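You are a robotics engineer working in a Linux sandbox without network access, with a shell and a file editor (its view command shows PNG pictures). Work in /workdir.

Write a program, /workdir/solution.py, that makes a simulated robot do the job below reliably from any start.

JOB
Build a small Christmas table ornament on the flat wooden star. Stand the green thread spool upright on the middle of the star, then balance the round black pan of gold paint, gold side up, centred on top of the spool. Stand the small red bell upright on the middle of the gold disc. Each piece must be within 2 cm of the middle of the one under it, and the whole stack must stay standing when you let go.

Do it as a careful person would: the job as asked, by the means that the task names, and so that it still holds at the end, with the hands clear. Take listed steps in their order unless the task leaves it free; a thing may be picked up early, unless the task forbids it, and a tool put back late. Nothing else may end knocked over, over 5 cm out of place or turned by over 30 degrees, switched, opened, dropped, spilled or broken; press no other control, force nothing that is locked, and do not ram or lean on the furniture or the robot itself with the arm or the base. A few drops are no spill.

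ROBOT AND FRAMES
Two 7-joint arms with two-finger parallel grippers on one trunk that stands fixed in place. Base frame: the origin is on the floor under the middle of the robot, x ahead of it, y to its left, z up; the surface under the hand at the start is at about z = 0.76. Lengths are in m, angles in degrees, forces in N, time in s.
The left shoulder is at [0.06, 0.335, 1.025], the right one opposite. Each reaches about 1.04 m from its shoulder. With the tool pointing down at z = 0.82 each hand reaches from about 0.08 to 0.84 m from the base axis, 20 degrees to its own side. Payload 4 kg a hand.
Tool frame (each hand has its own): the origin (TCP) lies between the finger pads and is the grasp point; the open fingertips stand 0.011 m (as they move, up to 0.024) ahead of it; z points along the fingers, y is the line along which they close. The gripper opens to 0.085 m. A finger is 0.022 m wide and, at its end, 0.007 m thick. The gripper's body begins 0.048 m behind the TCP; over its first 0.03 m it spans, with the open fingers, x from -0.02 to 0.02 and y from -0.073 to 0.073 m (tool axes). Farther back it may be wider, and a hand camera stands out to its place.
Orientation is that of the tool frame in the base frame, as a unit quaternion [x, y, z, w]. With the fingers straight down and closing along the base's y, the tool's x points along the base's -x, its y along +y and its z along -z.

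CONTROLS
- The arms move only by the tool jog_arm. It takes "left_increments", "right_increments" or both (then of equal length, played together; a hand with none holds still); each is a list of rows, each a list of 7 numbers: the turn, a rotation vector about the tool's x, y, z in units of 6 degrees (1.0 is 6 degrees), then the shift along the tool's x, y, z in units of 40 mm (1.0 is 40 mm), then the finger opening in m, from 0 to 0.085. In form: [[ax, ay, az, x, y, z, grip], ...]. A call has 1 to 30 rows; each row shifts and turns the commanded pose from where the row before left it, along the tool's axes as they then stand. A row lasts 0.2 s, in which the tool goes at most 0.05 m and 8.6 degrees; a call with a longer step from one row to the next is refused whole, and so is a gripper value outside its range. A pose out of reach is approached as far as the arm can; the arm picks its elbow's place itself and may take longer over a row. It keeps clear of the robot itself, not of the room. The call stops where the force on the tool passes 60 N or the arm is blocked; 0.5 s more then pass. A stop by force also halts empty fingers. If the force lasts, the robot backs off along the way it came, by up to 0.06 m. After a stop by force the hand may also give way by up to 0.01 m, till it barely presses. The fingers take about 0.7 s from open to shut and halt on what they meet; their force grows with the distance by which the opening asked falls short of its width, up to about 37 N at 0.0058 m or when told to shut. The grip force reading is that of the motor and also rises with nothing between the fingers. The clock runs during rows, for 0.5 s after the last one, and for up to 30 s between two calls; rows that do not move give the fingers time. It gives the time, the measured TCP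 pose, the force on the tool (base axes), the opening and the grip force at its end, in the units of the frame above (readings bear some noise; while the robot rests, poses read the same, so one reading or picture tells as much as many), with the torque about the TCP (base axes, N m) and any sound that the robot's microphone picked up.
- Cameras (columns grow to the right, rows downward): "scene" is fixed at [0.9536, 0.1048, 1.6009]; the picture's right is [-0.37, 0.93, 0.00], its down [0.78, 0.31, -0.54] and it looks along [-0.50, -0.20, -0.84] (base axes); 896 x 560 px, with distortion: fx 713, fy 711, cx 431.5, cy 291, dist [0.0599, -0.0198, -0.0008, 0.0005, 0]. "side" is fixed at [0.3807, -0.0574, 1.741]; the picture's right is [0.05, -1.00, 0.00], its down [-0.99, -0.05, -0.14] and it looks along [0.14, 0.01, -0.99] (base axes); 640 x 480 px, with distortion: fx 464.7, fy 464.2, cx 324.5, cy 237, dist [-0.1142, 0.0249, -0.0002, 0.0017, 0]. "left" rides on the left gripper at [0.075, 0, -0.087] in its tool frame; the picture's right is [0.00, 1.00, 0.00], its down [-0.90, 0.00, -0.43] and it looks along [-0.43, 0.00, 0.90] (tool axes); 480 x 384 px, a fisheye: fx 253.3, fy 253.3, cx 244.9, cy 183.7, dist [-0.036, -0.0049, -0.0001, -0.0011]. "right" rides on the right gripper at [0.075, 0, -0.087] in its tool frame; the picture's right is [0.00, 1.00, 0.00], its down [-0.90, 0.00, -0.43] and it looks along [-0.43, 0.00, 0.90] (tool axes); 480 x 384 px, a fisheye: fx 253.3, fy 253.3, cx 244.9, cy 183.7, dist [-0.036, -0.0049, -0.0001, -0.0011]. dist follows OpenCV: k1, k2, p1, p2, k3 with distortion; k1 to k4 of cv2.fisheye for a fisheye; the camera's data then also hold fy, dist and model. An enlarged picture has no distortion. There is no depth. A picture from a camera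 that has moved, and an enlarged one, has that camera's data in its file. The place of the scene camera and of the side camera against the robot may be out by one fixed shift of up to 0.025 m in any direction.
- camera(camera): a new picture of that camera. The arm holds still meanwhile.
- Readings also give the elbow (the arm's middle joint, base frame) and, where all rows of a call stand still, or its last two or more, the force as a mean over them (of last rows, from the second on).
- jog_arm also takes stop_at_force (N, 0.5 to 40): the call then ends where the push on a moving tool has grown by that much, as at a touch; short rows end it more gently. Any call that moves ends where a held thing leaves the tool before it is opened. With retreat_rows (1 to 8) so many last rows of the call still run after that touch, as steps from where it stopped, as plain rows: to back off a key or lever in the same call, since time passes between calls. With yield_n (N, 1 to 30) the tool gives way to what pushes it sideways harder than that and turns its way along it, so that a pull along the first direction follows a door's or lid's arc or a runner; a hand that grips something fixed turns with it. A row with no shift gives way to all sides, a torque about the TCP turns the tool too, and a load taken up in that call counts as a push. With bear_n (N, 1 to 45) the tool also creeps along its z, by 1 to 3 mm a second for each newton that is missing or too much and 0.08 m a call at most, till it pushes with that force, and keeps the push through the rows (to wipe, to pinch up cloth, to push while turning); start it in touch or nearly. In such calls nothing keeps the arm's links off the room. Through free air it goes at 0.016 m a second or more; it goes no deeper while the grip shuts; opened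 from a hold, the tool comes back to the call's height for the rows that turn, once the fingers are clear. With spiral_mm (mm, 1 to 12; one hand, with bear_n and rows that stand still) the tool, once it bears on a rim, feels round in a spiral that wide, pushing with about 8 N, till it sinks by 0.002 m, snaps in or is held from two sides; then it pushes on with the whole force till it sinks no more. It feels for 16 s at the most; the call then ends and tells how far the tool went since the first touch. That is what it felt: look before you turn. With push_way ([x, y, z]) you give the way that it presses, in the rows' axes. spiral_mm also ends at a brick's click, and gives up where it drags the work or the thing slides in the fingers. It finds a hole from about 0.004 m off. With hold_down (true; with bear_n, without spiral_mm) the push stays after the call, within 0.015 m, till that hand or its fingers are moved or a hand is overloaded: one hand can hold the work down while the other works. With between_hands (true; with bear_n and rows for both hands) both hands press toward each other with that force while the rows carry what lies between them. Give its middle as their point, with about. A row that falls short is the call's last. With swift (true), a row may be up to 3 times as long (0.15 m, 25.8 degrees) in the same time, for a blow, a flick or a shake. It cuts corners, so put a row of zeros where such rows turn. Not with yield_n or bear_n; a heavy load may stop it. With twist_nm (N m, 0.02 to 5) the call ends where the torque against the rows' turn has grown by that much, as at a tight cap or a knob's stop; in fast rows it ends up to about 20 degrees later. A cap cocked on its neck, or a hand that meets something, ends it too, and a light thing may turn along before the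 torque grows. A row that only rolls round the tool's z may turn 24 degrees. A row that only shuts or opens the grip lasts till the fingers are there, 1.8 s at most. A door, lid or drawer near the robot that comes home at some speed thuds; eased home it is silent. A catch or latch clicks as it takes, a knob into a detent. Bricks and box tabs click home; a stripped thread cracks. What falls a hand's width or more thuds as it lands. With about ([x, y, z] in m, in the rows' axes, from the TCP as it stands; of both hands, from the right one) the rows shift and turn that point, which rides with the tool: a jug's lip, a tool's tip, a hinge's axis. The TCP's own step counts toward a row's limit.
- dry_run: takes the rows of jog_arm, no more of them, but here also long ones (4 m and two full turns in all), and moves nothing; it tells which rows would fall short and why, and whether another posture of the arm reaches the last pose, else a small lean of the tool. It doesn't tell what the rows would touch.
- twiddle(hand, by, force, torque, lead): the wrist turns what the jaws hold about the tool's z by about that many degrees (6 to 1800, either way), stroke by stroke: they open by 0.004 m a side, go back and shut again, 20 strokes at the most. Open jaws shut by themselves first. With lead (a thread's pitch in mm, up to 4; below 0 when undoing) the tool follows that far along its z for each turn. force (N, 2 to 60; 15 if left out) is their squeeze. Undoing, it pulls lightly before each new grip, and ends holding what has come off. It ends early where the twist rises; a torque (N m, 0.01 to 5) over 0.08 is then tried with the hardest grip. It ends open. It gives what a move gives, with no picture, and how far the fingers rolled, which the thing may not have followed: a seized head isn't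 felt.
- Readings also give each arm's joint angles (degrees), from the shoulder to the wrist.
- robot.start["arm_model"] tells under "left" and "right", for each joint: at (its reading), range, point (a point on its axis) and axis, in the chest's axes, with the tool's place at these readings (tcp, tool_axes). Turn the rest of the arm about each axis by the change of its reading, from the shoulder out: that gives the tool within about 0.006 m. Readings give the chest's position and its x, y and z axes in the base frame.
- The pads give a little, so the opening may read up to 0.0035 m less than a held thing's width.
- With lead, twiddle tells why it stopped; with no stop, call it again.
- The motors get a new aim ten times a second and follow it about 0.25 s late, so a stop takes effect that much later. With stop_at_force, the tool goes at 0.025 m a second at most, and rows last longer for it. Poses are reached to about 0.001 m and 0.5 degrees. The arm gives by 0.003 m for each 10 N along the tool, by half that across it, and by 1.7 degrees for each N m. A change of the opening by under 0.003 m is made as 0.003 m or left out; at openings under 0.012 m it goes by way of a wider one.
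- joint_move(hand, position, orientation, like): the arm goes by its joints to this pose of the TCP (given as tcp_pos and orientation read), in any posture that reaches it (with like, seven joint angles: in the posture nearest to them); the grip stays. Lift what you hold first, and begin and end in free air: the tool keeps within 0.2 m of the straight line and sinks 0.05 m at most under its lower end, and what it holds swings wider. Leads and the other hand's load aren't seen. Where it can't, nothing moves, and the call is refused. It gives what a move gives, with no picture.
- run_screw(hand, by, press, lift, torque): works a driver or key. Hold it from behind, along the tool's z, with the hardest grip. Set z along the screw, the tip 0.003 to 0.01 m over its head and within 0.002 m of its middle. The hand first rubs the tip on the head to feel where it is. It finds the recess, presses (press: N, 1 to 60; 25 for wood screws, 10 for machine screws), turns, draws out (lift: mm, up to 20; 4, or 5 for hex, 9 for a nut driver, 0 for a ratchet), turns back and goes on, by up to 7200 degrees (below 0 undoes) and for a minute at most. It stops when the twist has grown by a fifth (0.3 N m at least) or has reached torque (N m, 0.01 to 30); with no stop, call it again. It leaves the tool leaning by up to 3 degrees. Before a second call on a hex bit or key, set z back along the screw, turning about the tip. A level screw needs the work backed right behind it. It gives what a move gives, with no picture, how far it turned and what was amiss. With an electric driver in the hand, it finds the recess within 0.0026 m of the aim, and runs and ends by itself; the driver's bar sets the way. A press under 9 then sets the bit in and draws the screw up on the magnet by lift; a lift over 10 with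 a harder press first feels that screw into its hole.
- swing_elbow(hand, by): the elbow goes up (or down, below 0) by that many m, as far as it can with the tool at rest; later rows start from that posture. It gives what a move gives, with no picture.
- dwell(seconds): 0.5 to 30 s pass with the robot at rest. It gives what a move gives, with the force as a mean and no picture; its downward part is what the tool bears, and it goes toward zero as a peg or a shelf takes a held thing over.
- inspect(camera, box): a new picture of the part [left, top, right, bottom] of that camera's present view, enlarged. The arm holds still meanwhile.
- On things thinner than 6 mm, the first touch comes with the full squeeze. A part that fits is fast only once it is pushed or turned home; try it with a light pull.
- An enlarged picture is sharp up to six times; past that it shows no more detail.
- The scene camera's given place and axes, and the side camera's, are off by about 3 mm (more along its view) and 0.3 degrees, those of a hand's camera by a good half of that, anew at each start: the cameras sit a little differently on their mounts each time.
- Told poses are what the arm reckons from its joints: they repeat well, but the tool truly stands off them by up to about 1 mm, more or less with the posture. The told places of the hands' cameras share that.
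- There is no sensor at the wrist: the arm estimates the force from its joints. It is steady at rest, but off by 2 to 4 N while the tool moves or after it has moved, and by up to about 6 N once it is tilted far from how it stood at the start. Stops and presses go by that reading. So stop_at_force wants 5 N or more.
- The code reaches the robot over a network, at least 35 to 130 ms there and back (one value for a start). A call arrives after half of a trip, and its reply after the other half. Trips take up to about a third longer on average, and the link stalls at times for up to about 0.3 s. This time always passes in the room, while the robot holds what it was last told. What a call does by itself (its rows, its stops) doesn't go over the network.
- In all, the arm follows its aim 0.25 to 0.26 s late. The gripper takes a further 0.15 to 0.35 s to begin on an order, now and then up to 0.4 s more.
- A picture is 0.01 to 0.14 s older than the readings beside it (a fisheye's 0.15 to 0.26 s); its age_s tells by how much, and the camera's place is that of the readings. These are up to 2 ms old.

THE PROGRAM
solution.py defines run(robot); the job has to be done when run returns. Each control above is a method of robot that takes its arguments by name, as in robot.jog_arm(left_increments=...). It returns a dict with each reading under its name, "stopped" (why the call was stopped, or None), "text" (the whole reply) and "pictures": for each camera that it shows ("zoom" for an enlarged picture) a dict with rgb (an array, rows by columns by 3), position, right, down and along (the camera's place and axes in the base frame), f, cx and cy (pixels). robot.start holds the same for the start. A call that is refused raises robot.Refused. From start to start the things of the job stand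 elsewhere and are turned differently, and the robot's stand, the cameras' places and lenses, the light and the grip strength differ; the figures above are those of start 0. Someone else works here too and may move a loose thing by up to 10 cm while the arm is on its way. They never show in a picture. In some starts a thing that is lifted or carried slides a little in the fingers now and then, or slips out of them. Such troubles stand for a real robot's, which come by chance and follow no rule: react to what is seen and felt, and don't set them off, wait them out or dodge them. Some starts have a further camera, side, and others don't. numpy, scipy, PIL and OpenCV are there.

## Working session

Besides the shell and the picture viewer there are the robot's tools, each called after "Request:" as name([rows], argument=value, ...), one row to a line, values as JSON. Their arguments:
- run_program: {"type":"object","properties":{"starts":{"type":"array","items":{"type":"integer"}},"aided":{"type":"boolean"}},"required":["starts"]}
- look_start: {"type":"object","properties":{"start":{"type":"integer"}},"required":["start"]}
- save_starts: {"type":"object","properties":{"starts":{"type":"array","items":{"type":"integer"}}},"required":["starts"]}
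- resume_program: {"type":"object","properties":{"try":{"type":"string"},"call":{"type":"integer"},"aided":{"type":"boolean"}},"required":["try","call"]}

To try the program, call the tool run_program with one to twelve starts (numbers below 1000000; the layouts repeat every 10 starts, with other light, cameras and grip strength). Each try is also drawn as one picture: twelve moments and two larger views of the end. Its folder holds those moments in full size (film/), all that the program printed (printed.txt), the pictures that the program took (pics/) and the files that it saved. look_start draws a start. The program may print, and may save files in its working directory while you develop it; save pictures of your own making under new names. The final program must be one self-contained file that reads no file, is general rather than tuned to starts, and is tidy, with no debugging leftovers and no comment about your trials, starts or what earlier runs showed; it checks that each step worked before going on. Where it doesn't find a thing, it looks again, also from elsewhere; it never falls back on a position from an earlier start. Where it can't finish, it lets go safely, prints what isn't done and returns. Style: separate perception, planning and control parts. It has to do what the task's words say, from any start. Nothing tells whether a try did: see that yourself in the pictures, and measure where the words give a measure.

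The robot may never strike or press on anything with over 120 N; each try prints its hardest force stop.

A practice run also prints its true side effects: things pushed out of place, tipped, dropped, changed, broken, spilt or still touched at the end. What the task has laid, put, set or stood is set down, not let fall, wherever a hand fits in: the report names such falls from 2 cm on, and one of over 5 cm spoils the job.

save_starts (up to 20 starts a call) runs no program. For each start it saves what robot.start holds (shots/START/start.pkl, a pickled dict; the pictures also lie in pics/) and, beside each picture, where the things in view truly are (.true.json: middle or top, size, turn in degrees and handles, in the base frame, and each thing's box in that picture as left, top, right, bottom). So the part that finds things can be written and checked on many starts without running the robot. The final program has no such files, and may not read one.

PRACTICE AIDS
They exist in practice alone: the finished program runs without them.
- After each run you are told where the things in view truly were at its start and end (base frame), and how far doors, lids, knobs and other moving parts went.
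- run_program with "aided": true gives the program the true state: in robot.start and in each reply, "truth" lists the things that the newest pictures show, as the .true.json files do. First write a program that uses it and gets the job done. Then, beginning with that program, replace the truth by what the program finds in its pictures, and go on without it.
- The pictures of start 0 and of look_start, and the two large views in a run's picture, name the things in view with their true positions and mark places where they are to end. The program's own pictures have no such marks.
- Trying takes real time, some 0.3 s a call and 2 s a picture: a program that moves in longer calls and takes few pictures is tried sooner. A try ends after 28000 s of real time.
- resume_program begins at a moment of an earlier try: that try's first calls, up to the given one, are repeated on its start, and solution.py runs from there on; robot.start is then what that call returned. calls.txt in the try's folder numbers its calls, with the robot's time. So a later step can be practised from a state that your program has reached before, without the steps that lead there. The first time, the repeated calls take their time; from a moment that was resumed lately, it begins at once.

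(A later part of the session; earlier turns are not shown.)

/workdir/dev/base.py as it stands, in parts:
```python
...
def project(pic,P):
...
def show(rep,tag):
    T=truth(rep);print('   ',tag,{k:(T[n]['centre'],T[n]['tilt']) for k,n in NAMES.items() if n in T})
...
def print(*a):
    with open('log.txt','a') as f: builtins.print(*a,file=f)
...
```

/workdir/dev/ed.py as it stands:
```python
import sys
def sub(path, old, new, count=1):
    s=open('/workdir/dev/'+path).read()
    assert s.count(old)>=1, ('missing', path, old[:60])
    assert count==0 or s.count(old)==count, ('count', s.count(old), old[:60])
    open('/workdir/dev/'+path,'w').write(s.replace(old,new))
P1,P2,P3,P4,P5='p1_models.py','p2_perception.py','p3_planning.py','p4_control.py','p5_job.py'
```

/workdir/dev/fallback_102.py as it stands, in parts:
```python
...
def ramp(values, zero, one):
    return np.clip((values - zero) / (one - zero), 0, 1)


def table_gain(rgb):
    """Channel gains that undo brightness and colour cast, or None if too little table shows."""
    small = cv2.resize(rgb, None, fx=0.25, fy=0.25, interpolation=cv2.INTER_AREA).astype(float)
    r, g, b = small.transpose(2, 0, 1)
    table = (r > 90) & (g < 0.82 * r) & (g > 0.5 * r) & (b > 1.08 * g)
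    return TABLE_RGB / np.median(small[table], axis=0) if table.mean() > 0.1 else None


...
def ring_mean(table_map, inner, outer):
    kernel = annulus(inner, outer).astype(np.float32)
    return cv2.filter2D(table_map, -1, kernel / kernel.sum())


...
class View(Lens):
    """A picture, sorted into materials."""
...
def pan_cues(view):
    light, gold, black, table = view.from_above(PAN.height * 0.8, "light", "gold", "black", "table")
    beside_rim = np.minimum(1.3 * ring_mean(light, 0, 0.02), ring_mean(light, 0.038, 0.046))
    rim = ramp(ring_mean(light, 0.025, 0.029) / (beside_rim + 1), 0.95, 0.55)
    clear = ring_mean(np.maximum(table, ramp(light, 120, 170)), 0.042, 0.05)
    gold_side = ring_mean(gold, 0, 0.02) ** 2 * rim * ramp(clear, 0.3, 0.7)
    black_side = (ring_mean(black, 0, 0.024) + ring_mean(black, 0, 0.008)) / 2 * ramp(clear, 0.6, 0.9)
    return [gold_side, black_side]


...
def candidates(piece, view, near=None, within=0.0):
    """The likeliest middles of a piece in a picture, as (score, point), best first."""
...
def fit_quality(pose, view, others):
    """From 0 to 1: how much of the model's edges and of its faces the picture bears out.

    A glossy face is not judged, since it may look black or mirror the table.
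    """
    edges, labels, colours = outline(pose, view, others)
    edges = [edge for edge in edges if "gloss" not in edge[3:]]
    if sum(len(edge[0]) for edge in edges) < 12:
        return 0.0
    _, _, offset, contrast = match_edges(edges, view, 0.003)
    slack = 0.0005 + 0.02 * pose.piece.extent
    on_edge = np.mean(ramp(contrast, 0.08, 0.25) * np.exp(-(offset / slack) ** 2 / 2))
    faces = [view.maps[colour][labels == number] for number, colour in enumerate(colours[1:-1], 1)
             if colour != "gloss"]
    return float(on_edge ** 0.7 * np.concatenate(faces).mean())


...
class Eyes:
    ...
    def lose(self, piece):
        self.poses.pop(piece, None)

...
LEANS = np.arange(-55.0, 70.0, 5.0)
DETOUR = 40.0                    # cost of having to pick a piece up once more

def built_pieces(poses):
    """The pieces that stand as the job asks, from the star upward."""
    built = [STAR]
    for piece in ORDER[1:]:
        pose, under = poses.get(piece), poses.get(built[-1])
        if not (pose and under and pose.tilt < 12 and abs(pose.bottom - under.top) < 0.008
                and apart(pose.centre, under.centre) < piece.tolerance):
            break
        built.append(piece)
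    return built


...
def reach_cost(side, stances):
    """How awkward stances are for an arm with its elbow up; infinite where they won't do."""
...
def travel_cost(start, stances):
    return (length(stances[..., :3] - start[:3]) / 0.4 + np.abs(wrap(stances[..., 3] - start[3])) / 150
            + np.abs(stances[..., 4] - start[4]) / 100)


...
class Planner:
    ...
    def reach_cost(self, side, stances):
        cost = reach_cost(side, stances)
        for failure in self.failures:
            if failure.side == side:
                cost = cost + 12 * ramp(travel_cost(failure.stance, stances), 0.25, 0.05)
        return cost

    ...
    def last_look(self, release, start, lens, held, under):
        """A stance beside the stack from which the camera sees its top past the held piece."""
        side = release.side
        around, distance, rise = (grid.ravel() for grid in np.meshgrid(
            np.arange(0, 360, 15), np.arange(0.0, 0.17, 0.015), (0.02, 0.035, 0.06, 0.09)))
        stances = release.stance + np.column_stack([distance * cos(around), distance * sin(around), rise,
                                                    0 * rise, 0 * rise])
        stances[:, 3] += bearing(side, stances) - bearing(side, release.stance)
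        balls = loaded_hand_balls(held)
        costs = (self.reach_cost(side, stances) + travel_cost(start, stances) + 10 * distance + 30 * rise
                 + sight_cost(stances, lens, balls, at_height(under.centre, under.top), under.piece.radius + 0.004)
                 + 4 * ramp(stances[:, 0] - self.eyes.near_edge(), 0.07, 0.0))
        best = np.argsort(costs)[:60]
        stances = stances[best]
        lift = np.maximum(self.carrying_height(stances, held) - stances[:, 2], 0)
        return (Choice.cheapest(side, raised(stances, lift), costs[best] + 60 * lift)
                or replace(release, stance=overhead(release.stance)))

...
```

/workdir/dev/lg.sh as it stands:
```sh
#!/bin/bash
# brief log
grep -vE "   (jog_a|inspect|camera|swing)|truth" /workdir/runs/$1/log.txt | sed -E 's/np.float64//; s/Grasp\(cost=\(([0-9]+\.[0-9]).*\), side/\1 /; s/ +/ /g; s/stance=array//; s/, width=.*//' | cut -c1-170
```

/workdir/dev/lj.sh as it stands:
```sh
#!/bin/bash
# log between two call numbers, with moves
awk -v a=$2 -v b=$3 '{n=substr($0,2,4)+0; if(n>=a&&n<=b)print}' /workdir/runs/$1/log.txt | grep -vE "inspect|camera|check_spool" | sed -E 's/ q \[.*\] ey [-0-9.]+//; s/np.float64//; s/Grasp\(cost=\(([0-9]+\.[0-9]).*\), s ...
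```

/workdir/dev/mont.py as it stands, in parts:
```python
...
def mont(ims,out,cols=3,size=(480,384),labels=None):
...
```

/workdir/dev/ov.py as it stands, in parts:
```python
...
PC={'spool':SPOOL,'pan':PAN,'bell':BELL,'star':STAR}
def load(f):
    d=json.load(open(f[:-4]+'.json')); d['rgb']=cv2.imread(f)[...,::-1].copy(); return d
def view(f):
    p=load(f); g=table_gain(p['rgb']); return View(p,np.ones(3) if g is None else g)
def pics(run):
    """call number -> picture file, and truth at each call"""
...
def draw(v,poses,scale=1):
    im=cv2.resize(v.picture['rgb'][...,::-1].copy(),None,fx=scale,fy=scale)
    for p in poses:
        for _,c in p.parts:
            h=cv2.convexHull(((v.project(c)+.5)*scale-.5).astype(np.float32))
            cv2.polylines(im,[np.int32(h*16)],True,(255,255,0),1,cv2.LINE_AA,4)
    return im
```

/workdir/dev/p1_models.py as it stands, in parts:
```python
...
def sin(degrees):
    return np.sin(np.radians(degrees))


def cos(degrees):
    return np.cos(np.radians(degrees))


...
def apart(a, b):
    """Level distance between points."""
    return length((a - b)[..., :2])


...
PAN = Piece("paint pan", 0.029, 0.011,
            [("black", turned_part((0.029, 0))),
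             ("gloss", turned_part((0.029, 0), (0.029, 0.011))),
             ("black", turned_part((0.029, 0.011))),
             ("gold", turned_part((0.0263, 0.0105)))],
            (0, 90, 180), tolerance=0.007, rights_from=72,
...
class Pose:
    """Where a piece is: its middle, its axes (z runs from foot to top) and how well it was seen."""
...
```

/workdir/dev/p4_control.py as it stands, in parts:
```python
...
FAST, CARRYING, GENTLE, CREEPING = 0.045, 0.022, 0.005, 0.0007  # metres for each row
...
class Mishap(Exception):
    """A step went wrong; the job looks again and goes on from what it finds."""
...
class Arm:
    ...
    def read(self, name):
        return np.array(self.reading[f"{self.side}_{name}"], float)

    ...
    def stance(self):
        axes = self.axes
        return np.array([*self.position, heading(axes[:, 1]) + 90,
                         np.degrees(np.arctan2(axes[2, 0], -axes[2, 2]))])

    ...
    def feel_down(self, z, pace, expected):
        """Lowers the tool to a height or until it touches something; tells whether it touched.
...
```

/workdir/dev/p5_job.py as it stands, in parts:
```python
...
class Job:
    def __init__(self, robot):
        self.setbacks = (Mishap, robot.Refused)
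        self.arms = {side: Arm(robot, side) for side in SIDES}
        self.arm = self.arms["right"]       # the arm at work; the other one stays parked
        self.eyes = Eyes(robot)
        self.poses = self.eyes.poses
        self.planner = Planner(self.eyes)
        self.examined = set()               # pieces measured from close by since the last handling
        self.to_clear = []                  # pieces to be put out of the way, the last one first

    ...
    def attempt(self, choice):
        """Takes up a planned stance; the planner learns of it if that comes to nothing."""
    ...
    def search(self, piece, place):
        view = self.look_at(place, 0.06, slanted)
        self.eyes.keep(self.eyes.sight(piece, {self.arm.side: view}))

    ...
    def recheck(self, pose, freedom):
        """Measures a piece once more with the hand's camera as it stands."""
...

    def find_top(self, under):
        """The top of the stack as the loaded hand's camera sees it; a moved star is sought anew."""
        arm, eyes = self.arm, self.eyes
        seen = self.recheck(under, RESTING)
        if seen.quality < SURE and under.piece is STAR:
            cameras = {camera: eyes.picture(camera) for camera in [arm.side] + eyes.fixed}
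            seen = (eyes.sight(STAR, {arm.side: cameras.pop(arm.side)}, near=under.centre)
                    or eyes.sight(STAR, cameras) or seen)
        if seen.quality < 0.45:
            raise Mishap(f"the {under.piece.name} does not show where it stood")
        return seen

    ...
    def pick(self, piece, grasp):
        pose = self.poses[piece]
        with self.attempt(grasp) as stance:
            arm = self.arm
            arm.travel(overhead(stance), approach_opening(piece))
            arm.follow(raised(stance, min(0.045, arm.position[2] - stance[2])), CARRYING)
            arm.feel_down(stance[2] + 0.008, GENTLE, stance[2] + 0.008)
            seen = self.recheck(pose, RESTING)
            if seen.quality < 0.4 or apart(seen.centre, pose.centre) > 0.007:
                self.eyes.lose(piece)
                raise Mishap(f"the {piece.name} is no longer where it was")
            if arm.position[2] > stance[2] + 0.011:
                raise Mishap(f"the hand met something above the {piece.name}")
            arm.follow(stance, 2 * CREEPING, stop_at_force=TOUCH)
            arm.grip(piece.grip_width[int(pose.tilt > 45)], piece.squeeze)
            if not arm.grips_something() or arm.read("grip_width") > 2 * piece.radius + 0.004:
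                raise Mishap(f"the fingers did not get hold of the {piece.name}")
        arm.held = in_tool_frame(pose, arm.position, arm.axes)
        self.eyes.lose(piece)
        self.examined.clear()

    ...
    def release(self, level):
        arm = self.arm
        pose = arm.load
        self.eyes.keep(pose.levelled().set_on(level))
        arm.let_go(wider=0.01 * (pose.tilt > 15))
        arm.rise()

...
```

```bash
cd /workdir; cat dev/ov.py dev/mont.py; ls runs/014_start8/pics | head -100 | tr '\n' ' '; dev/lj.sh 014_start8 88 91;  dev/lj.sh 014_start8 109 113; grep -n "inspect" runs/014_start8/calls.txt | head -3
```

```text
import sys,json,glob,re,cv2,numpy as np
sys.path.insert(0,'/workdir'); sys.path.insert(0,'/workdir/dev')
exec(open('/workdir/dev/p1_models.py').read()+open('/workdir/dev/p2_perception.py').read())
from mont import mont
PC={'spool':SPOOL,'pan':PAN,'bell':BELL,'star':STAR}
def load(f):
    d=json.load(open(f[:-4]+'.json')); d['rgb']=cv2.imread(f)[...,::-1].copy(); return d
def view(f):
    p=load(f); g=table_gain(p['rgb']); return View(p,np.ones(3) if g is None else g)
def pics(run):
    """call number -> picture file, and truth at each call"""
    fs=[f for f in sorted(glob.glob(f'/workdir/runs/{run}/pics/*.png'),key=lambda f:int(f.split('/')[-1].split('_')[0])) if not f.split('/')[-1].startswith('000')]
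    out={};truth={};T={};k=0
    for l in open(f'/workdir/runs/{run}/log.txt'):
        m=re.match(r'\[ *(\d+) +\d+\] +(\w+) (.*)',l)
        if not m: continue
        n=int(m[1])
        if m[2] in('camera','inspect') and k<len(fs): out[n]=fs[k];k+=1
        if m[2]=='truth':
            mm=re.match(r'(\w+) (\[.*\]) (\S+)',m[3]);T[mm[1]]=(np.array(eval(mm[2])),float(mm[3]))
        truth[n]=dict(T)
    return out,truth
def draw(v,poses,scale=1):
    im=cv2.resize(v.picture['rgb'][...,::-1].copy(),None,fx=scale,fy=scale)
    for p in poses:
        for _,c in p.parts:
            h=cv2.convexHull(((v.project(c)+.5)*scale-.5).astype(np.float32))
            cv2.polylines(im,[np.int32(h*16)],True,(255,255,0),1,cv2.LINE_AA,4)
    return im
import sys,cv2,numpy as np
def mont(ims,out,cols=3,size=(480,384),labels=None):
    t=[]
    for k,i in enumerate(ims):
        s=min(size[0]/i.shape[1],size[1]/i.shape[0]); j=cv2.resize(i,None,fx=s,fy=s,interpolation=cv2.INTER_AREA if s<1 else cv2.INTER_CUBIC)
        c=np.zeros((size[1],size[0],3),np.uint8);c[:j.shape[0],:j.shape[1]]=j[:size[1],:size[0]]
        if labels: cv2.putText(c,labels[k],(3,14),0,0.45,(255,0,0),1)
        t.append(c)
    while len(t)%cols: t.append(np.zeros_like(t[0]))
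    cv2.imwrite(out,np.vstack([np.hstack(t[i:i+cols]) for i in range(0,len(t),cols)]))
if __name__=='__main__':
    cols=int(sys.argv[1]);w=int(sys.argv[2]);fs=sys.argv[3:]
    mont([cv2.imread(f) for f in fs],'/workdir/v/m.jpg',cols,(w,int(w*.8)),[f.replace('runs/','').replace('pics/','')[:-4] for f in fs])
000_left.json 000_left.png 000_right.json 000_right.png 000_scene.json 000_scene.png 000_side.json 000_side.png 011_scene.json 011_scene.png 012_side.json 012_side.png 013_right.json 013_right.png 014_zoom.json 014_zoom.png 015_zoom.json 015_zoom.png 016_zoom.json 016_zoom.png 017_zoom.json 017_zoom.png 020_right.json 020_right.png 021_zoom.json 021_zoom.png 023_right.json 023_right.png 024_zoom.json 024_zoom.png 029_zoom.json 029_zoom.png 041_scene.json 041_scene.png 042_side.json 042_side.png 043_right.json 043_right.png 044_zoom.json 044_zoom.png 046_right.json 046_right.png 047_zoom.json 047_zoom.png 050_right.json 050_right.png 051_zoom.json 051_zoom.png 053_right.json 053_right.png 054_zoom.json 054_zoom.png 062_zoom.json 062_zoom.png 064_scene.json 064_scene.png 065_side.json 065_side.png 066_left.json 066_left.png 067_zoom.json 067_zoom.png 068_zoom.json 068_zoom.png 069_zoom.json 069_zoom.png 074_left.json 074_left.png 075_zoom.json 075_zoom.png 078_left.json 078_left.png 079_zoom.json 079_zoom.png 085_zoom.json 085_zoom.png 088_scene.json 088_scene.png 089_side.json 089_side.png 090_right.json 090_right.png 091_zoom.json 091_zoom.png 095_left.json 095_left.png 096_zoom.json 096_zoom.png 098_left.json 098_left.png 099_zoom.json 099_zoom.png 105_zoom.json 105_zoom.png 113_scene.json 113_scene.png 114_side.json 114_side.png 115_left.json 115_left.png [ 88 120] recheck spool c=[ 0.4868 -0.1629 0.7736] tilt=90 hd=54 bot=0.7594 q=0.62 err=[ 0.8 2.1 -0.4] ttilt=90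 moved=[ 0.7 1.1 -0.6] (0.1s)
[ 89 122] jog_a l 6 [0.499, -0.1462, 0.7875] w 0.0463 0.1 Fz -1.5 
[ 90 123] jog_a l 2 [0.4991, -0.1462, 0.7873] w 0.0276 13.2 Fz -1.5 
[ 90 123] carry n=49 from [ 0.4991 -0.1462] to [ 0.6005 -0.0773 0.8334 -37.342 70.6362] clear=[30 30 30 30 29 29 29 28 28 28 27 27 27 26 26 27 26 26 25 25 25 26 28 30 30] (0.0s)
[ 91 126] jog_a l 12 [0.5662, -0.1043, 0.8243] w 0.0235 0.1 Fz -0.5 @12 the held thing left the tool; the commanded 
[ 91 126] truth spool [0.546, -0.11, 0.774] 90
[ 91 126] PRINT Looking again: the thread spool slipped out of the fingers
[109 150] recheck spool c=[ 0.5478 -0.1085 0.7738] tilt=91 hd=21 bot=0.7595 q=0.73 err=[ 1.8 1.5 -0.2] ttilt=90 moved=[ 1.5 0.2 -0.6] (0.1s)
[110 152] jog_a r 6 [0.5674, -0.1003, 0.7874] w 0.0463 0.1 Fz 0.5 
[111 154] jog_a r 2 [0.5674, -0.1003, 0.7873] w 0.0276 12.8 Fz 0.6 
[111 154] carry n=54 from [ 0.5674 -0.1003] to [ 0.4765 -0.1588 0.8452 -68.4182 71.1577] clear=[31 30 29 29 28 27 27 27 27 27 27 27 27 27 27 27 27 28 27 26 26 25 25 26 27 29 41] (0.0s)
[112 157] jog_a r 12 [0.477, -0.1589, 0.826] w 0.0276 12.8 Fz 1.8 
[112 157] truth spool [0.46, -0.156, 0.806] 69
[113 159] jog_a r 12 [0.4768, -0.1593, 0.8263] w 0.0233 0.0 Fz 0.6 @7 the held thing left the tool; the commanded 
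[113 159] truth spool [0.443, -0.123, 0.774] 90
[113 159] PRINT Looking again: the thread spool slipped out of the fingers
11:11 17.2 s inspect
12:12 18.2 s inspect
13:13 19.1 s inspect
```

```bash
cd /workdir; cat > dev/show.py <<'E'
import sys,re; sys.path.insert(0,'/workdir/dev')
from ov import *
# show.py RUN cols width call... : pictures at those calls with the logged pose drawn
run=sys.argv[1];cols=int(sys.argv[2]);w=int(sys.argv[3]);P,T=pics(run);ims=[];lab=[]
L=open(f'/workdir/runs/{run}/log.txt').read().splitlines()
for n in map(int,sys.argv[4:]):
    v=view(P[n]);ps=[];q=''
    for l in L:
        m=re.match(r'\[ *%d +\d+\] (recheck|recognise \dv) (\w+) c=\[(.*?)\] tilt=(\S+) hd=(\S+) bot=\S+ q=(\S+)'%n,l)
        if m:
            p=Pose(PC[m[2]],np.array(m[3].split(),float),Rotation.from_euler('ZY',[float(m[5]),float(m[4])],degrees=True).as_matrix())
            if m[2]!='star': ps.append(p)
            q+=f' {m[2]} {m[6]}'
    ims.append(draw(v,ps));lab.append(f'{n}{q}')
mont(ims,'/workdir/v/m.jpg',cols,(w,int(w*.8)),lab)
E
python3 dev/show.py 014_start8 4 320 51 71 88 109 129 145 152 158
```

```text
(no output)
```

View /workdir/v/m.jpg

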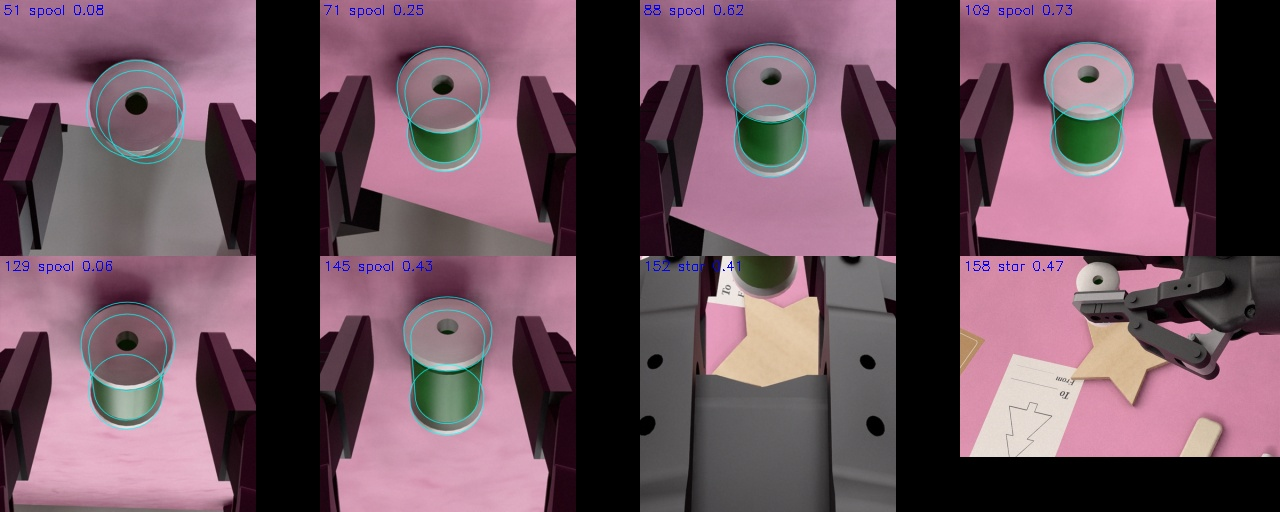

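```bash
cd /workdir; sed -n 60,66p runs/014_start6/calls.txt; cat > solution.py <<'E'
import numpy as np
def run(robot):
    def show(r,tag):
        t={x['name']:x for x in r.get('truth',[])}
        print(tag,round(r['clock'],1),[ (t[k]['centre'],t[k]['tilt']) for k in('thread spool','wooden star') if k in t], r[h+'_force'][2])
    r=robot.start
    h='left' if r['left_grip_width']<0.04 else 'right'
    J=lambda rows,**k: robot.jog_arm(**{h+'_increments':rows},**k)
    show(r,'start')
    for i in range(3): show(J([[0]*6+[0.0236]]*15),'hold')
    show(J([[0]*6+[0.046]]*2),'open')
    for i in range(5): show(J([[0]*6+[0.046]]*10),'wait')
E
```

```text
60 80.9 s jog_arm
61 82.0 s jog_arm
62 85.3 s jog_arm
63 87.0 s jog_arm
64 88.4 s jog_arm
65 91.5 s jog_arm
66 93.1 s jog_arm
```

Request:
resume_program(try="014_start6", call=62, aided=true)

```text
start 6: the program ran to its end; ended at 111 s after 9 calls; force stops 0; side effects: none; picture: runs/015_start6/film.png
truly, at the start (base frame, m): thread spool middle [0.736, -0.152, 0.781], turned -4.0 degrees; wooden star middle [0.658, 0.239, 0.763], turned -90.0 degrees; gold paint pan middle [0.505, -0.037, 0.765], turned 30.0 degrees; bell ornament middle [0.527, -0.194, 0.769], turned 135.0 degrees; gift tag middle [0.72, -0.21, 0.76], its own corners [[0.673, -0.184, 0.76], [0.678, -0.244, 0.76], [0.767, -0.236, 0.76], [0.762, -0.176, 0.76]], 100% lying open; gift tag middle [0.715, -0.305, 0.76], its own corners [[0.674, -0.27, 0.76], [0.667, -0.329, 0.76], [0.756, -0.34, 0.76], [0.763, -0.281, 0.76]], 100% lying open; ink pad lid middle [0.724, -0.43, 0.777], turned to -0.0 degrees (shut 0.0, open 150.0); paper burnisher middle [0.752, -0.085, 0.763], turned -4.0 degrees; ink pad middle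 [0.725, -0.43, 0.767], turned -90.0 degrees; striped card middle [0.825, 0.254, 0.76], its own corners [[0.675, 0.364, 0.76], [0.673, 0.15, 0.76], [0.97, 0.146, 0.76], [0.972, 0.361, 0.76]], 100% lying open; creasing pen middle [0.76, -0.024, 0.765], turned 6.0 degrees; bonbon charm middle [0.754, 0.44, 0.763], turned -117.0 degrees; star stamp middle [0.84, -0.33, 0.79], turned -98.0 degrees
truly, at the end (base frame, m): thread spool middle [0.649, 0.238, 0.787], turned -157.0 degrees; wooden star middle [0.658, 0.239, 0.763], turned -90.0 degrees; gold paint pan middle [0.505, -0.037, 0.765], turned 30.0 degrees; bell ornament middle [0.527, -0.194, 0.769], turned 135.0 degrees; striped card middle [0.825, 0.254, 0.76], its own corners [[0.675, 0.364, 0.76], [0.673, 0.15, 0.76], [0.97, 0.146, 0.76], [0.972, 0.361, 0.76]], 100% lying open; ruler middle [0.864, 0.245, 0.761], turned -91.0 degrees; graphite pencil middle [0.907, 0.287, 0.764], turned 106.0 degrees; creasing pen middle [0.76, -0.024, 0.765], turned 6.0 degrees; starfish charm middle [0.94, 0.086, 0.764], turned -90.0 degrees; paper burnisher middle [0.752, -0.085, 0.763], turned -4.0 degrees; bonbon charm middle [0.943, 0.04, 0.763], turned -144.0 degrees; eraser middle [0.885, -0.035, 0.765], turned -70.0 degrees; ribbon middle [1.026, 0.245, 0.761], its own corners [[1.005, 0.408, 0.764], [1.016, 0.083, 0.762], [1.034, 0.082, 0.762], [1.022, 0.407, 0.761]], 100% lying open; glue stick cap middle [0.9, -0.12, 0.831], turned -90.0 degrees; glue stick middle [0.9, -0.12, 0.797], turned -90.0 degrees; navy pencil middle [0.978, 0.506, 0.763], turned -151.0 degrees
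truly, parts that move: ink pad lid turns from 0 (shut) to 150 (open) degrees: -0 at the start, -0 to -0 on the way, -0 at the end
start 85.3 [([0.654, 0.237, 0.787], 1), ([0.658, 0.239, 0.763], 0)] 2.4
hold 89.0 [([0.654, 0.237, 0.787], 1), ([0.658, 0.239, 0.763], 0)] 2.4
hold 92.6 [([0.654, 0.237, 0.787], 1), ([0.658, 0.239, 0.763], 0)] 2.2
hold 96.2 [([0.654, 0.237, 0.787], 1), ([0.658, 0.239, 0.763], 0)] 2.0
open 97.6 [([0.652, 0.238, 0.787], 0), ([0.658, 0.239, 0.763], 0)] 1.5
wait 100.2 [([0.649, 0.238, 0.787], 0), ([0.658, 0.239, 0.763], 0)] 1.4
wait 102.8 [([0.649, 0.238, 0.787], 0), ([0.658, 0.239, 0.763], 0)] 1.4
wait 105.4 [([0.649, 0.238, 0.787], 0), ([0.658, 0.239, 0.763], 0)] 1.5
wait 108.0 [([0.649, 0.238, 0.787], 0), ([0.658, 0.239, 0.763], 0)] 1.5
wait 110.6 [([0.649, 0.238, 0.787], 0), ([0.658, 0.239, 0.763], 0)] 1.6
```

```bash
cd /workdir; cat > dev/creep.py <<'E'
import sys,re
for run in sys.argv[1:]:
    out=[];on=False
    for l in open(f'/workdir/runs/{run}/log.txt'):
        t=l[4:10].strip()
        if 'set_down' in l: on=True; out.append(f'|SET@{t}')
        m=re.search(r'truth (spool|star) \[(.*?), (.*?), (.*?)\]',l)
        if m and on: out.append(f'{m[1][:2]}{t}({float(m[2])*1000:.0f},{float(m[3])*1000:.0f})')
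    print(run,' '.join(out)[:330])
E
python3 dev/creep.py 009_start9 010_start9 011_start19 009_start6 009_start3 009_start5 009_start7 009_start8 014_start3 014_start6 013_start5
```

```text
009_start9 |SET@78 |SET@169 sp171(627,-169) st171(629,-169) sp172(627,-176) st172(629,-175) |SET@204
010_start9 |SET@49 |SET@85 |SET@120 sp122(624,-166) st122(628,-169)
011_start19 |SET@48 |SET@86 st87(629,-166) |SET@121 sp123(624,-166) st123(629,-168)
009_start6 |SET@52 sp54(652,240) |SET@96 |SET@155
009_start3 |SET@46 |SET@88 |SET@128
009_start5 |SET@47 sp48(656,-175) |SET@82 |SET@117
009_start7 |SET@46 |SET@84 |SET@122
009_start8 |SET@46 |SET@82 |SET@119
014_start3 |SET@87 |SET@223 |SET@286
014_start6 |SET@85 sp87(652,237) sp88(647,238) sp92(644,238) |SET@126
013_start5 |SET@49 sp50(657,-175) sp52(653,-170) |SET@82 |SET@155 |SET@195
```

```bash
cd /workdir; dev/lg.sh 014_start3 | grep -E "pan|PRINT" | head -24 | cut -c1-150; grep "truth pan" runs/014_start3/log.txt | head -5
```

```text
[ 11 14] recognise 1v pan c=[0.3718 0.1039 0.7885] tilt=93 hd=-0 bot=0.7593 q=0.45 err=[-266.2 403.9 23.5] ttilt=0 (1.3s)
[ 12 14] recognise 1v pan c=[0.3694 0.1912 0.7914] tilt=91 hd=179 bot=0.7623 q=0.85 err=[-268.6 491.2 26.4] ttilt=0 (0.4s)
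[ 29 41] PRINT Looking again: the thread spool slipped out of the fingers
[ 67 95] grasp paint pan cost=56.3 left [ 0.3674 0.1912 0.8026 358.6534 10. ] (0.4s)
[ 74 104] recognise 2v pan c=[0.3735 0.1891 0.8024] tilt=53 hd=91 bot=0.7758 q=0.44 err=[-264.5 489.1 37.4] ttilt=0 (1.3s)
[ 78 104] recognise 1v pan c=[0.3411 0.5275 0.7813] tilt=118 hd=-150 bot=0.7532 q=0.71 err=[-296.9 827.5 16.3] ttilt=0 (2.4s)
[ 79 104] recognise 1v pan c=[0.3743 0.4677 0.7804] tilt=128 hd=-157 bot=0.7542 q=0.56 err=[-263.7 767.7 15.4] ttilt=0 (1.8s)
[ 80 104] recognise 1v pan c=[0.3612 0.2658 0.8361] tilt=86 hd=89 bot=0.8068 q=0.16 err=[-276.8 565.8 71.1] ttilt=0 (1.5s)
[ 81 104] recognise 1v pan c=[0.4199 0.2362 0.7872] tilt=58 hd=180 bot=0.7598 q=0.84 err=[-218.1 536.2 22.2] ttilt=0 (0.5s)
[ 81 104] grasp paint pan cost=46.7 left [ 0.4189 0.2362 0.7986 359.9272 5. ] (0.4s)
[ 87 118] recognise 2v pan c=[0.407 0.2121 0.7742] tilt=54 hd=-179 bot=0.7476 q=0.48 err=[-231. 512.1 9.2] ttilt=0 (2.8s)
[ 91 118] recognise 1v pan c=[0.4159 0.375 0.7907] tilt=83 hd=-169 bot=0.7613 q=0.72 err=[-222.1 675. 25.7] ttilt=0 (2.0s)
[ 92 118] recognise 1v pan c=[0.5383 0.4187 0.7801] tilt=130 hd=10 bot=0.7545 q=0.63 err=[-99.7 718.7 15.1] ttilt=0 (1.6s)
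[ 93 118] recognise 1v pan c=[0.6342 0.3727 0.8355] tilt=93 hd=23 bot=0.8063 q=0.53 err=[ -3.8 672.7 70.5] ttilt=0 (1.5s)
[ 94 118] recognise 1v pan c=[0.3975 0.0729 0.8409] tilt=116 hd=164 bot=0.8125 q=0.41 err=[-240.5 372.9 75.9] ttilt=0 (1.7s)
[ 95 118] recognise 1v pan c=[0.4854 0.3249 0.7846] tilt=88 hd=-172 bot=0.7555 q=0.47 err=[-152.6 624.9 19.6] ttilt=0 (2.1s)
[ 96 118] recognise 1v pan c=[0.3696 0.1904 0.7933] tilt=91 hd=179 bot=0.7642 q=0.85 err=[-268.4 490.4 28.3] ttilt=0 (0.6s)
[ 96 118] grasp paint pan cost=51.9 left [ 0.3676 0.1905 0.8045 358.6884 10. ] (0.4s)
[102 136] recognise 2v pan c=[0.3716 0.1871 0.8031] tilt=53 hd=91 bot=0.7766 q=0.44 err=[-266.4 487.1 38.1] ttilt=0 (1.3s)
[106 136] recognise 1v pan c=[0.3751 0.4871 0.7813] tilt=111 hd=-149 bot=0.7522 q=0.84 err=[-262.9 787.1 16.3] ttilt=0 (1.4s)
[106 136] grasp paint pan cost=54.5 left [ 0.3734 0.4861 0.7925 30.9168 10. ] (0.4s)
[112 144] recognise 2v pan c=[0.383 0.4792 0.7737] tilt=86 hd=179 bot=0.7444 q=0.56 err=[-255. 779.2 8.7] ttilt=0 (5.8s)
[112 144] grasp paint pan cost=48.2 left [ 0.381 0.4792 0.8005 358.7787 10. ] (0.3s)
[116 157] recheck pan c=[0.3787 0.4752 0.7893] tilt=86 hd=-179 bot=0.7600 q=0.00 err=[-259.3 775.2 24.3] ttilt=0 moved=[-4.3 -4. 0. ] (0.1s)
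[  0     0]       truth pan [0.638, -0.3, 0.765] 0
[164   216]       truth pan [0.659, -0.18, 0.828] 0
[165   216]       truth pan [0.66, -0.168, 0.833] 0
[168   218]       truth pan [0.698, -0.146, 0.832] 1
[169   218]       truth pan [0.698, -0.147, 0.83] 2
```

```bash
cd /workdir; dev/lg.sh 014_start3 | grep -E "pan|PRINT" | sed -n 25,44p | cut -c1-150; grep -E "^\[ *(6|7|8|9|10|11|12) " runs/014_start3/log.txt | cut -c1-80; python3 dev/show.py 014_start3 4 330 8 9 12 81 96 106 112 116
```

```text
[116 157] PRINT Looking again: the paint pan is no longer where it was
[128 165] recognise 1v pan c=[ 0.4405 -0.0362 0.7901] tilt=147 hd=-93 bot=0.7698 q=0.83 err=[-197.5 263.8 25.1] ttilt=0 (0.9s)
[128 165] grasp paint pan cost=70.3 left [ 0.4403 -0.0391 0.8011 -93.0041 -15. ] (0.3s)
[135 172] recognise 2v pan c=[ 0.4103 -0.0406 0.7836] tilt=59 hd=179 bot=0.7558 q=0.71 err=[-227.7 259.4 18.6] ttilt=0 (3.2s)
[135 172] grasp paint pan cost=16.3 right [ 0.4064 -0.0406 0.7985 359.2956 20. ] (0.6s)
[140 186] recheck pan c=[ 0.4093 -0.0427 0.7878] tilt=60 hd=180 bot=0.7600 q=0.04 err=[-228.7 257.3 22.8] ttilt=0 moved=[-1. -2.1 -0. ] (0.1s)
[140 186] PRINT Looking again: the paint pan is no longer where it was
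[151 193] recognise 1v pan c=[ 0.639 -0.2993 0.77 ] tilt=0 hd=153 bot=0.7644 q=0.94 err=[1. 0.7 5. ] ttilt=0 (0.0s)
[151 193] grasp paint pan cost=2.1 right [ 0.639 -0.2993 0.7854 -48.9738 0. ] (0.4s)
[157 202] recognise 2v pan c=[ 0.6378 -0.2992 0.7633] tilt=2 hd=78 bot=0.7566 q=0.91 err=[-0.2 0.8 -1.7] ttilt=0 (0.1s)
[157 202] grasp paint pan cost=0.5 right [ 0.6378 -0.2992 0.7809 -48.9581 0. ] (0.4s)
[161 209] recheck pan c=[ 0.6388 -0.3006 0.7654] tilt=0 hd=106 bot=0.7599 q=0.93 err=[ 0.8 -0.6 0.4] ttilt=0 moved=[ 1.1 -1.3 -0.1] (0.1s)
[167 216] recheck pan c=[ 0.659 -0.1673 0.8311] tilt=2 hd=25 bot=0.8248 q=0.87 err=[-1. 0.7 -1.9] ttilt=0 moved=[-0.1 1.2 -2.2] (0.1s)
[179 230] recognise 2v pan c=[ 0.6976 -0.1453 0.8122] tilt=1 hd=128 bot=0.8060 q=0.89 err=[ 0.6 1.7 -0.8] ttilt=0 (1.1s)
[194 250] recheck pan c=[ 0.6976 -0.1451 0.8137] tilt=0 hd=60 bot=0.8082 q=0.94 err=[0.6 1.9 0.7] ttilt=0 moved=[0. 0.1 0.2] (0.1s)
[197 253] PRINT Looking again: the bell slipped out of the fingers
[205 259] recognise 2v pan c=[ 0.6975 -0.1443 0.8121] tilt=1 hd=139 bot=0.8060 q=0.89 err=[ 0.5 2.7 -0.9] ttilt=0 (1.2s)
[223 278] recheck pan c=[ 0.6975 -0.1463 0.8134] tilt=0 hd=72 bot=0.8079 q=0.94 err=[0.5 0.7 0.4] ttilt=0 moved=[-0. -2. -0.1] (0.1s)
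[236 293] recognise 2v pan c=[ 0.6972 -0.1446 0.8132] tilt=1 hd=128 bot=0.8071 q=0.92 err=[0.2 2.4 0.2] ttilt=0 (0.1s)
[236 293] PRINT The ornament stands.
[  6    14]     jog_a r 5 [0.3295, -0.3341, 0.9992] w 0.0851 0.1 Fz 0.3 q [-15, 
[  7    14]     camera scene 
[  8    14]     camera side 
[  9    14]     camera right 
[ 10    14]     inspect scene [469, 263, 525, 319]
[ 10    14] recognise 1v bell c=[0.4319 0.0162 0.7675] tilt=0 hd=-165 bot=0.7584
[ 11    14]     inspect side [231, 171, 291, 231]
[ 11    14] recognise 1v pan c=[0.3718 0.1039 0.7885] tilt=93 hd=-0 bot=0.7593 q
[ 12    14]     inspect side [220, 143, 280, 202]
[ 12    14] recognise 1v pan c=[0.3694 0.1912 0.7914] tilt=91 hd=179 bot=0.7623 
```

View /workdir/v/m.jpg

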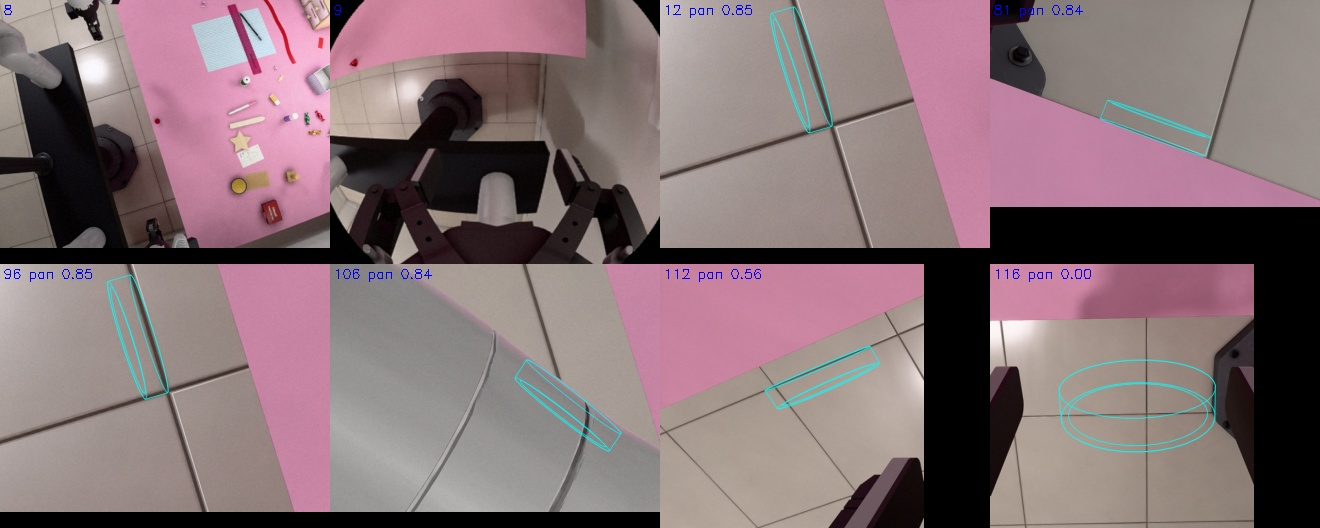

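```bash
cd /workdir/dev; python3 - <<'E'
from ed import *
sub(P2,"""    black_side = (ring_mean(black, 0, 0.024) + ring_mean(black, 0, 0.008)) / 2 * ramp(clear, 0.6, 0.9)
    return [gold_side, black_side]
""","""    blot = (ring_mean(black, 0, 0.024) + ring_mean(black, 0, 0.008)) / 2 - 2 * ring_mean(black, 0.042, 0.05)
    return [gold_side, blot * ramp(clear, 0.6, 0.9)]
""")
sub(P2,"""    faces = [view.maps[colour][labels == number] for number, colour in enumerate(colours[1:-1], 1)
             if colour != "gloss"]
    return float(on_edge ** 0.7 * np.concatenate(faces).mean())
""","""    faces = [(colour, view.maps[colour][labels == number]) for number, colour in enumerate(colours[1:-1], 1)]
    judged = np.concatenate([face for colour, face in faces if colour != "gloss"])
    share = len(judged) / sum(len(face) for _, face in faces)
    return float(on_edge ** 0.7 * judged.mean() * ramp(share, 0.3, 0.6))
""")
sub(P3,'''    """The pieces that stand as the job asks, from the star upward."""''','''    """The pieces that stand as the job asks, from the star upward.

    The top one, which is still easy to set right, has to keep its own finer tolerance.
    """''')
sub(P3,"""                and apart(pose.centre, under.centre) < piece.tolerance):
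            break
        built.append(piece)
    return built
""","""                and apart(pose.centre, under.centre) < WORST_OFFSET):
            break
        built.append(piece)
    if len(built) > 1 and apart(poses[built[-1]].centre, poses[built[-2]].centre) > built[-1].tolerance:
        built.pop()
    return built
""")
sub(P3,"""DETOUR = 40.0 ""","""WORST_OFFSET = 0.016             # what the job allows between middles, less the measuring error
DETOUR = 40.0 """)
sub(P3,"""        around, distance, rise = (grid.ravel() for grid in np.meshgrid(
            np.arange(0, 360, 15), np.arange(0.0, 0.17, 0.015), (0.02, 0.035, 0.06, 0.09)))
        stances = release.stance + np.column_stack([distance * cos(around), distance * sin(around), rise,
                                                    0 * rise, 0 * rise])
""","""        around, distance, rise, easing = (grid.ravel() for grid in np.meshgrid(
            np.arange(0, 360, 15), np.arange(0.0, 0.17, 0.015), (0.02, 0.035, 0.06, 0.09),
            -np.sign(release.stance[4]) * np.arange(0.0, abs(release.stance[4]) + 1, 20.0)))
        stances = release.stance + np.column_stack([distance * cos(around), distance * sin(around), rise,
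                                                    0 * rise, easing])
""")
sub(P3,"""        costs = (self.reach_cost(side, stances) + travel_cost(start, stances) + 10 * distance + 30 * rise
""","""        costs = (self.reach_cost(side, stances) + travel_cost(start, stances)
                 + 10 * distance + 30 * rise + np.abs(easing) / 20
""")
sub(P5,"""            arm.feel_down(stance[2] + 0.008, GENTLE, stance[2] + 0.008)
            seen = self.recheck(pose, RESTING)
            if seen.quality < 0.4 or apart(seen.centre, pose.centre) > 0.007:
                self.eyes.lose(piece)
                raise Mishap(f"the {piece.name} is no longer where it was")
            if arm.position""","""            arm.feel_down(stance[2] + 0.008, GENTLE, stance[2] + 0.008)
        self.confirm(pose)
        with self.attempt(grasp):
            if arm.position""")
sub(P5,'''    def find_top(self, under):''','''    def confirm(self, pose):
        """Checks that a piece lies between the open fingers, unless a doubt about that place proved wrong."""
        if any(apart(pose.centre, place) < 0.005 for place in self.doubted_places):
            return
        seen = self.recheck(pose, RESTING)
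        if seen.quality < 0.4 or apart(seen.centre, pose.centre) > 0.007:
            self.doubted_places.append(pose.centre)
            self.eyes.lose(pose.piece)
            raise Mishap(f"the {pose.piece.name} does not show between the fingers")

    def find_top(self, under):''')
sub(P5,"""        self.to_clear = []  ""","""        self.doubted_places = []            # where a grasp was broken off for lack of a clear sight
        self.to_clear = []  """)
E
cat t_coarse.py; cd ..; python3 dev/t_coarse.py $(seq 0 19) 2>&1 | cut -c1-200
```

```text
import sys,json,glob,pickle,time
exec(open('dev/p1_models.py').read()+open('dev/p2_perception.py').read())
N={STAR:'wooden star',SPOOL:'thread spool',PAN:'gold paint pan',BELL:'bell ornament'}
res={p:[] for p in N}
t0=time.time()
for s in map(int,sys.argv[1:]):
    st=pickle.load(open(f'shots/{s}/start.pkl','rb'))
    for c,pic in st['pictures'].items():
        g=table_gain(pic['rgb']);v=View(pic,g if g is not None else np.ones(3))
        T={t['name']:t for t in json.load(open(f'shots/{s}/pics/000_{c}.true.json'))['things']}
        for p in N:
            if N[p] not in T: continue
            cs=candidates(p,v);tr=np.array(T[N[p]]['centre'])
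            good=max([sc for sc,pt in cs if apart(pt,tr)<.04],default=0);bad=max([(sc,tuple(pt[:2].round(2).tolist())) for sc,pt in cs if apart(pt,tr)>=.04],default=(0,0))
            res[p].append((s,c,good,bad))
print(time.time()-t0)
for p,r in res.items():
    for cams in (('scene',),('side',),('left','right')):
        q=[x for x in r if x[1] in cams]
        print(p.name,cams,'true',np.percentile([x[2] for x in q],[0,10,50,90]).round(2),'false',np.percentile([x[3][0] for x in q],[50,90,100]).round(2),'wrong first',sum(x[3][0]>=x[2] for x in q),len(q), [(x[0],round(float(x[2]),2),round(float(x[3][0]),2),x[3][1]) for x in q if x[3][0]>=x[2] and len(cams)==1][:4])
69.57850289344788
wooden star ('scene',) true [0.84 0.87 0.88 0.9 ] false [0.32 0.47 0.5 ] wrong first 0 20 []
wooden star ('side',) true [0.5  0.79 0.85 0.86] false [0.31 0.43 0.64] wrong first 0 20 []
wooden star ('left', 'right') true [0.47 0.65 0.82 0.88] false [0.38 0.56 0.69] wrong first 0 40 []
thread spool ('scene',) true [0.67 0.68 1.   1.  ] false [0.   0.97 1.  ] wrong first 2 20 [(12, 0.91, 1.0, (0.96, -0.14)), (19, 0.91, 1.0, (0.87, -0.13))]
thread spool ('side',) true [0.25 0.42 0.65 0.98] false [0.99 1.   1.  ] wrong first 15 20 [(0, 0.59, 0.97, (0.99, -0.15)), (1, 0.25, 0.98, (0.92, -0.2)), (2, 0.74, 1.0, (0.99, -0.14)), (3, 0.8, 0.99,
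thread spool ('left', 'right') true [0. 0. 1. 1.] false [0.69 0.96 1.  ] wrong first 9 40 []
paint pan ('scene',) true [0.54 0.79 1.   1.  ] false [0.43 0.57 0.85] wrong first 0 20 []
paint pan ('side',) true [0. 0. 1. 1.] false [0.64 0.77 0.78] wrong first 5 20 [(5, 0.0, 0.66, (0.62, 0.07)), (13, 0.0, 0.78, (0.55, 0.15)), (14, 0.0, 0.6, (0.65, 0.28)), (15, 0.0, 0.73, (0.66, 0.29))
paint pan ('left', 'right') true [0.   0.   0.73 1.  ] false [0.55 0.63 0.69] wrong first 14 40 []
bell ('scene',) true [1. 1. 1. 1.] false [0.67 0.82 0.83] wrong first 0 20 []
bell ('side',) true [0.99 1.   1.   1.  ] false [0.82 0.92 0.96] wrong first 0 20 []
bell ('left', 'right') true [0.96 0.97 1.   1.  ] false [0.73 0.84 0.88] wrong first 0 40 []
```

```bash
cd /workdir; cat > dev/t5.py <<'E'
import sys; sys.path.insert(0,'/workdir/dev')
from ov import *
import pickle
P,T=pics('014_start3')
for n in (7,8,9):
    v=view(P[n]); print(n,[(round(float(s),2),p[:2].round(2).tolist()) for s,p in candidates(PAN,v)])
ims=[];lab=[]
for s in range(20):
    st=pickle.load(open(f'shots/{s}/start.pkl','rb'))
    for c,pic in st['pictures'].items():
        Tt={t['name']:t for t in json.load(open(f'shots/{s}/pics/000_{c}.true.json'))['things']}
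        if 'gold paint pan' not in Tt: continue
        g=table_gain(pic['rgb']);v=View(pic,g if g is not None else np.ones(3));tr=np.array(Tt['gold paint pan']['centre'])
        good=max([sc for sc,pt in candidates(PAN,v) if apart(pt,tr)<.04],default=0)
        if good<0.7:
            x,y=v.project(tr).astype(int);im=np.pad(pic['rgb'],((40,40),(40,40),(0,0)))[max(y,0):y+80,max(x,0):x+80,::-1]
            if im.size: ims.append(im.copy());lab.append(f'{s} {c} {good:.2f}')
mont(ims,'v/m.jpg',9,(140,140),lab)
E
python3 dev/t5.py
```

```text
7 [(0.5, [0.65, -0.31]), (0.31, [0.73, -0.4]), (0.29, [0.85, -0.34]), (0.28, [0.66, -0.28])]
8 [(0.7, [0.65, -0.31]), (0.55, [1.08, -0.04]), (0.48, [0.91, 0.32]), (0.46, [0.93, 0.24])]
9 [(0.34, [0.38, -0.11]), (0.25, [0.38, 0.12])]
```

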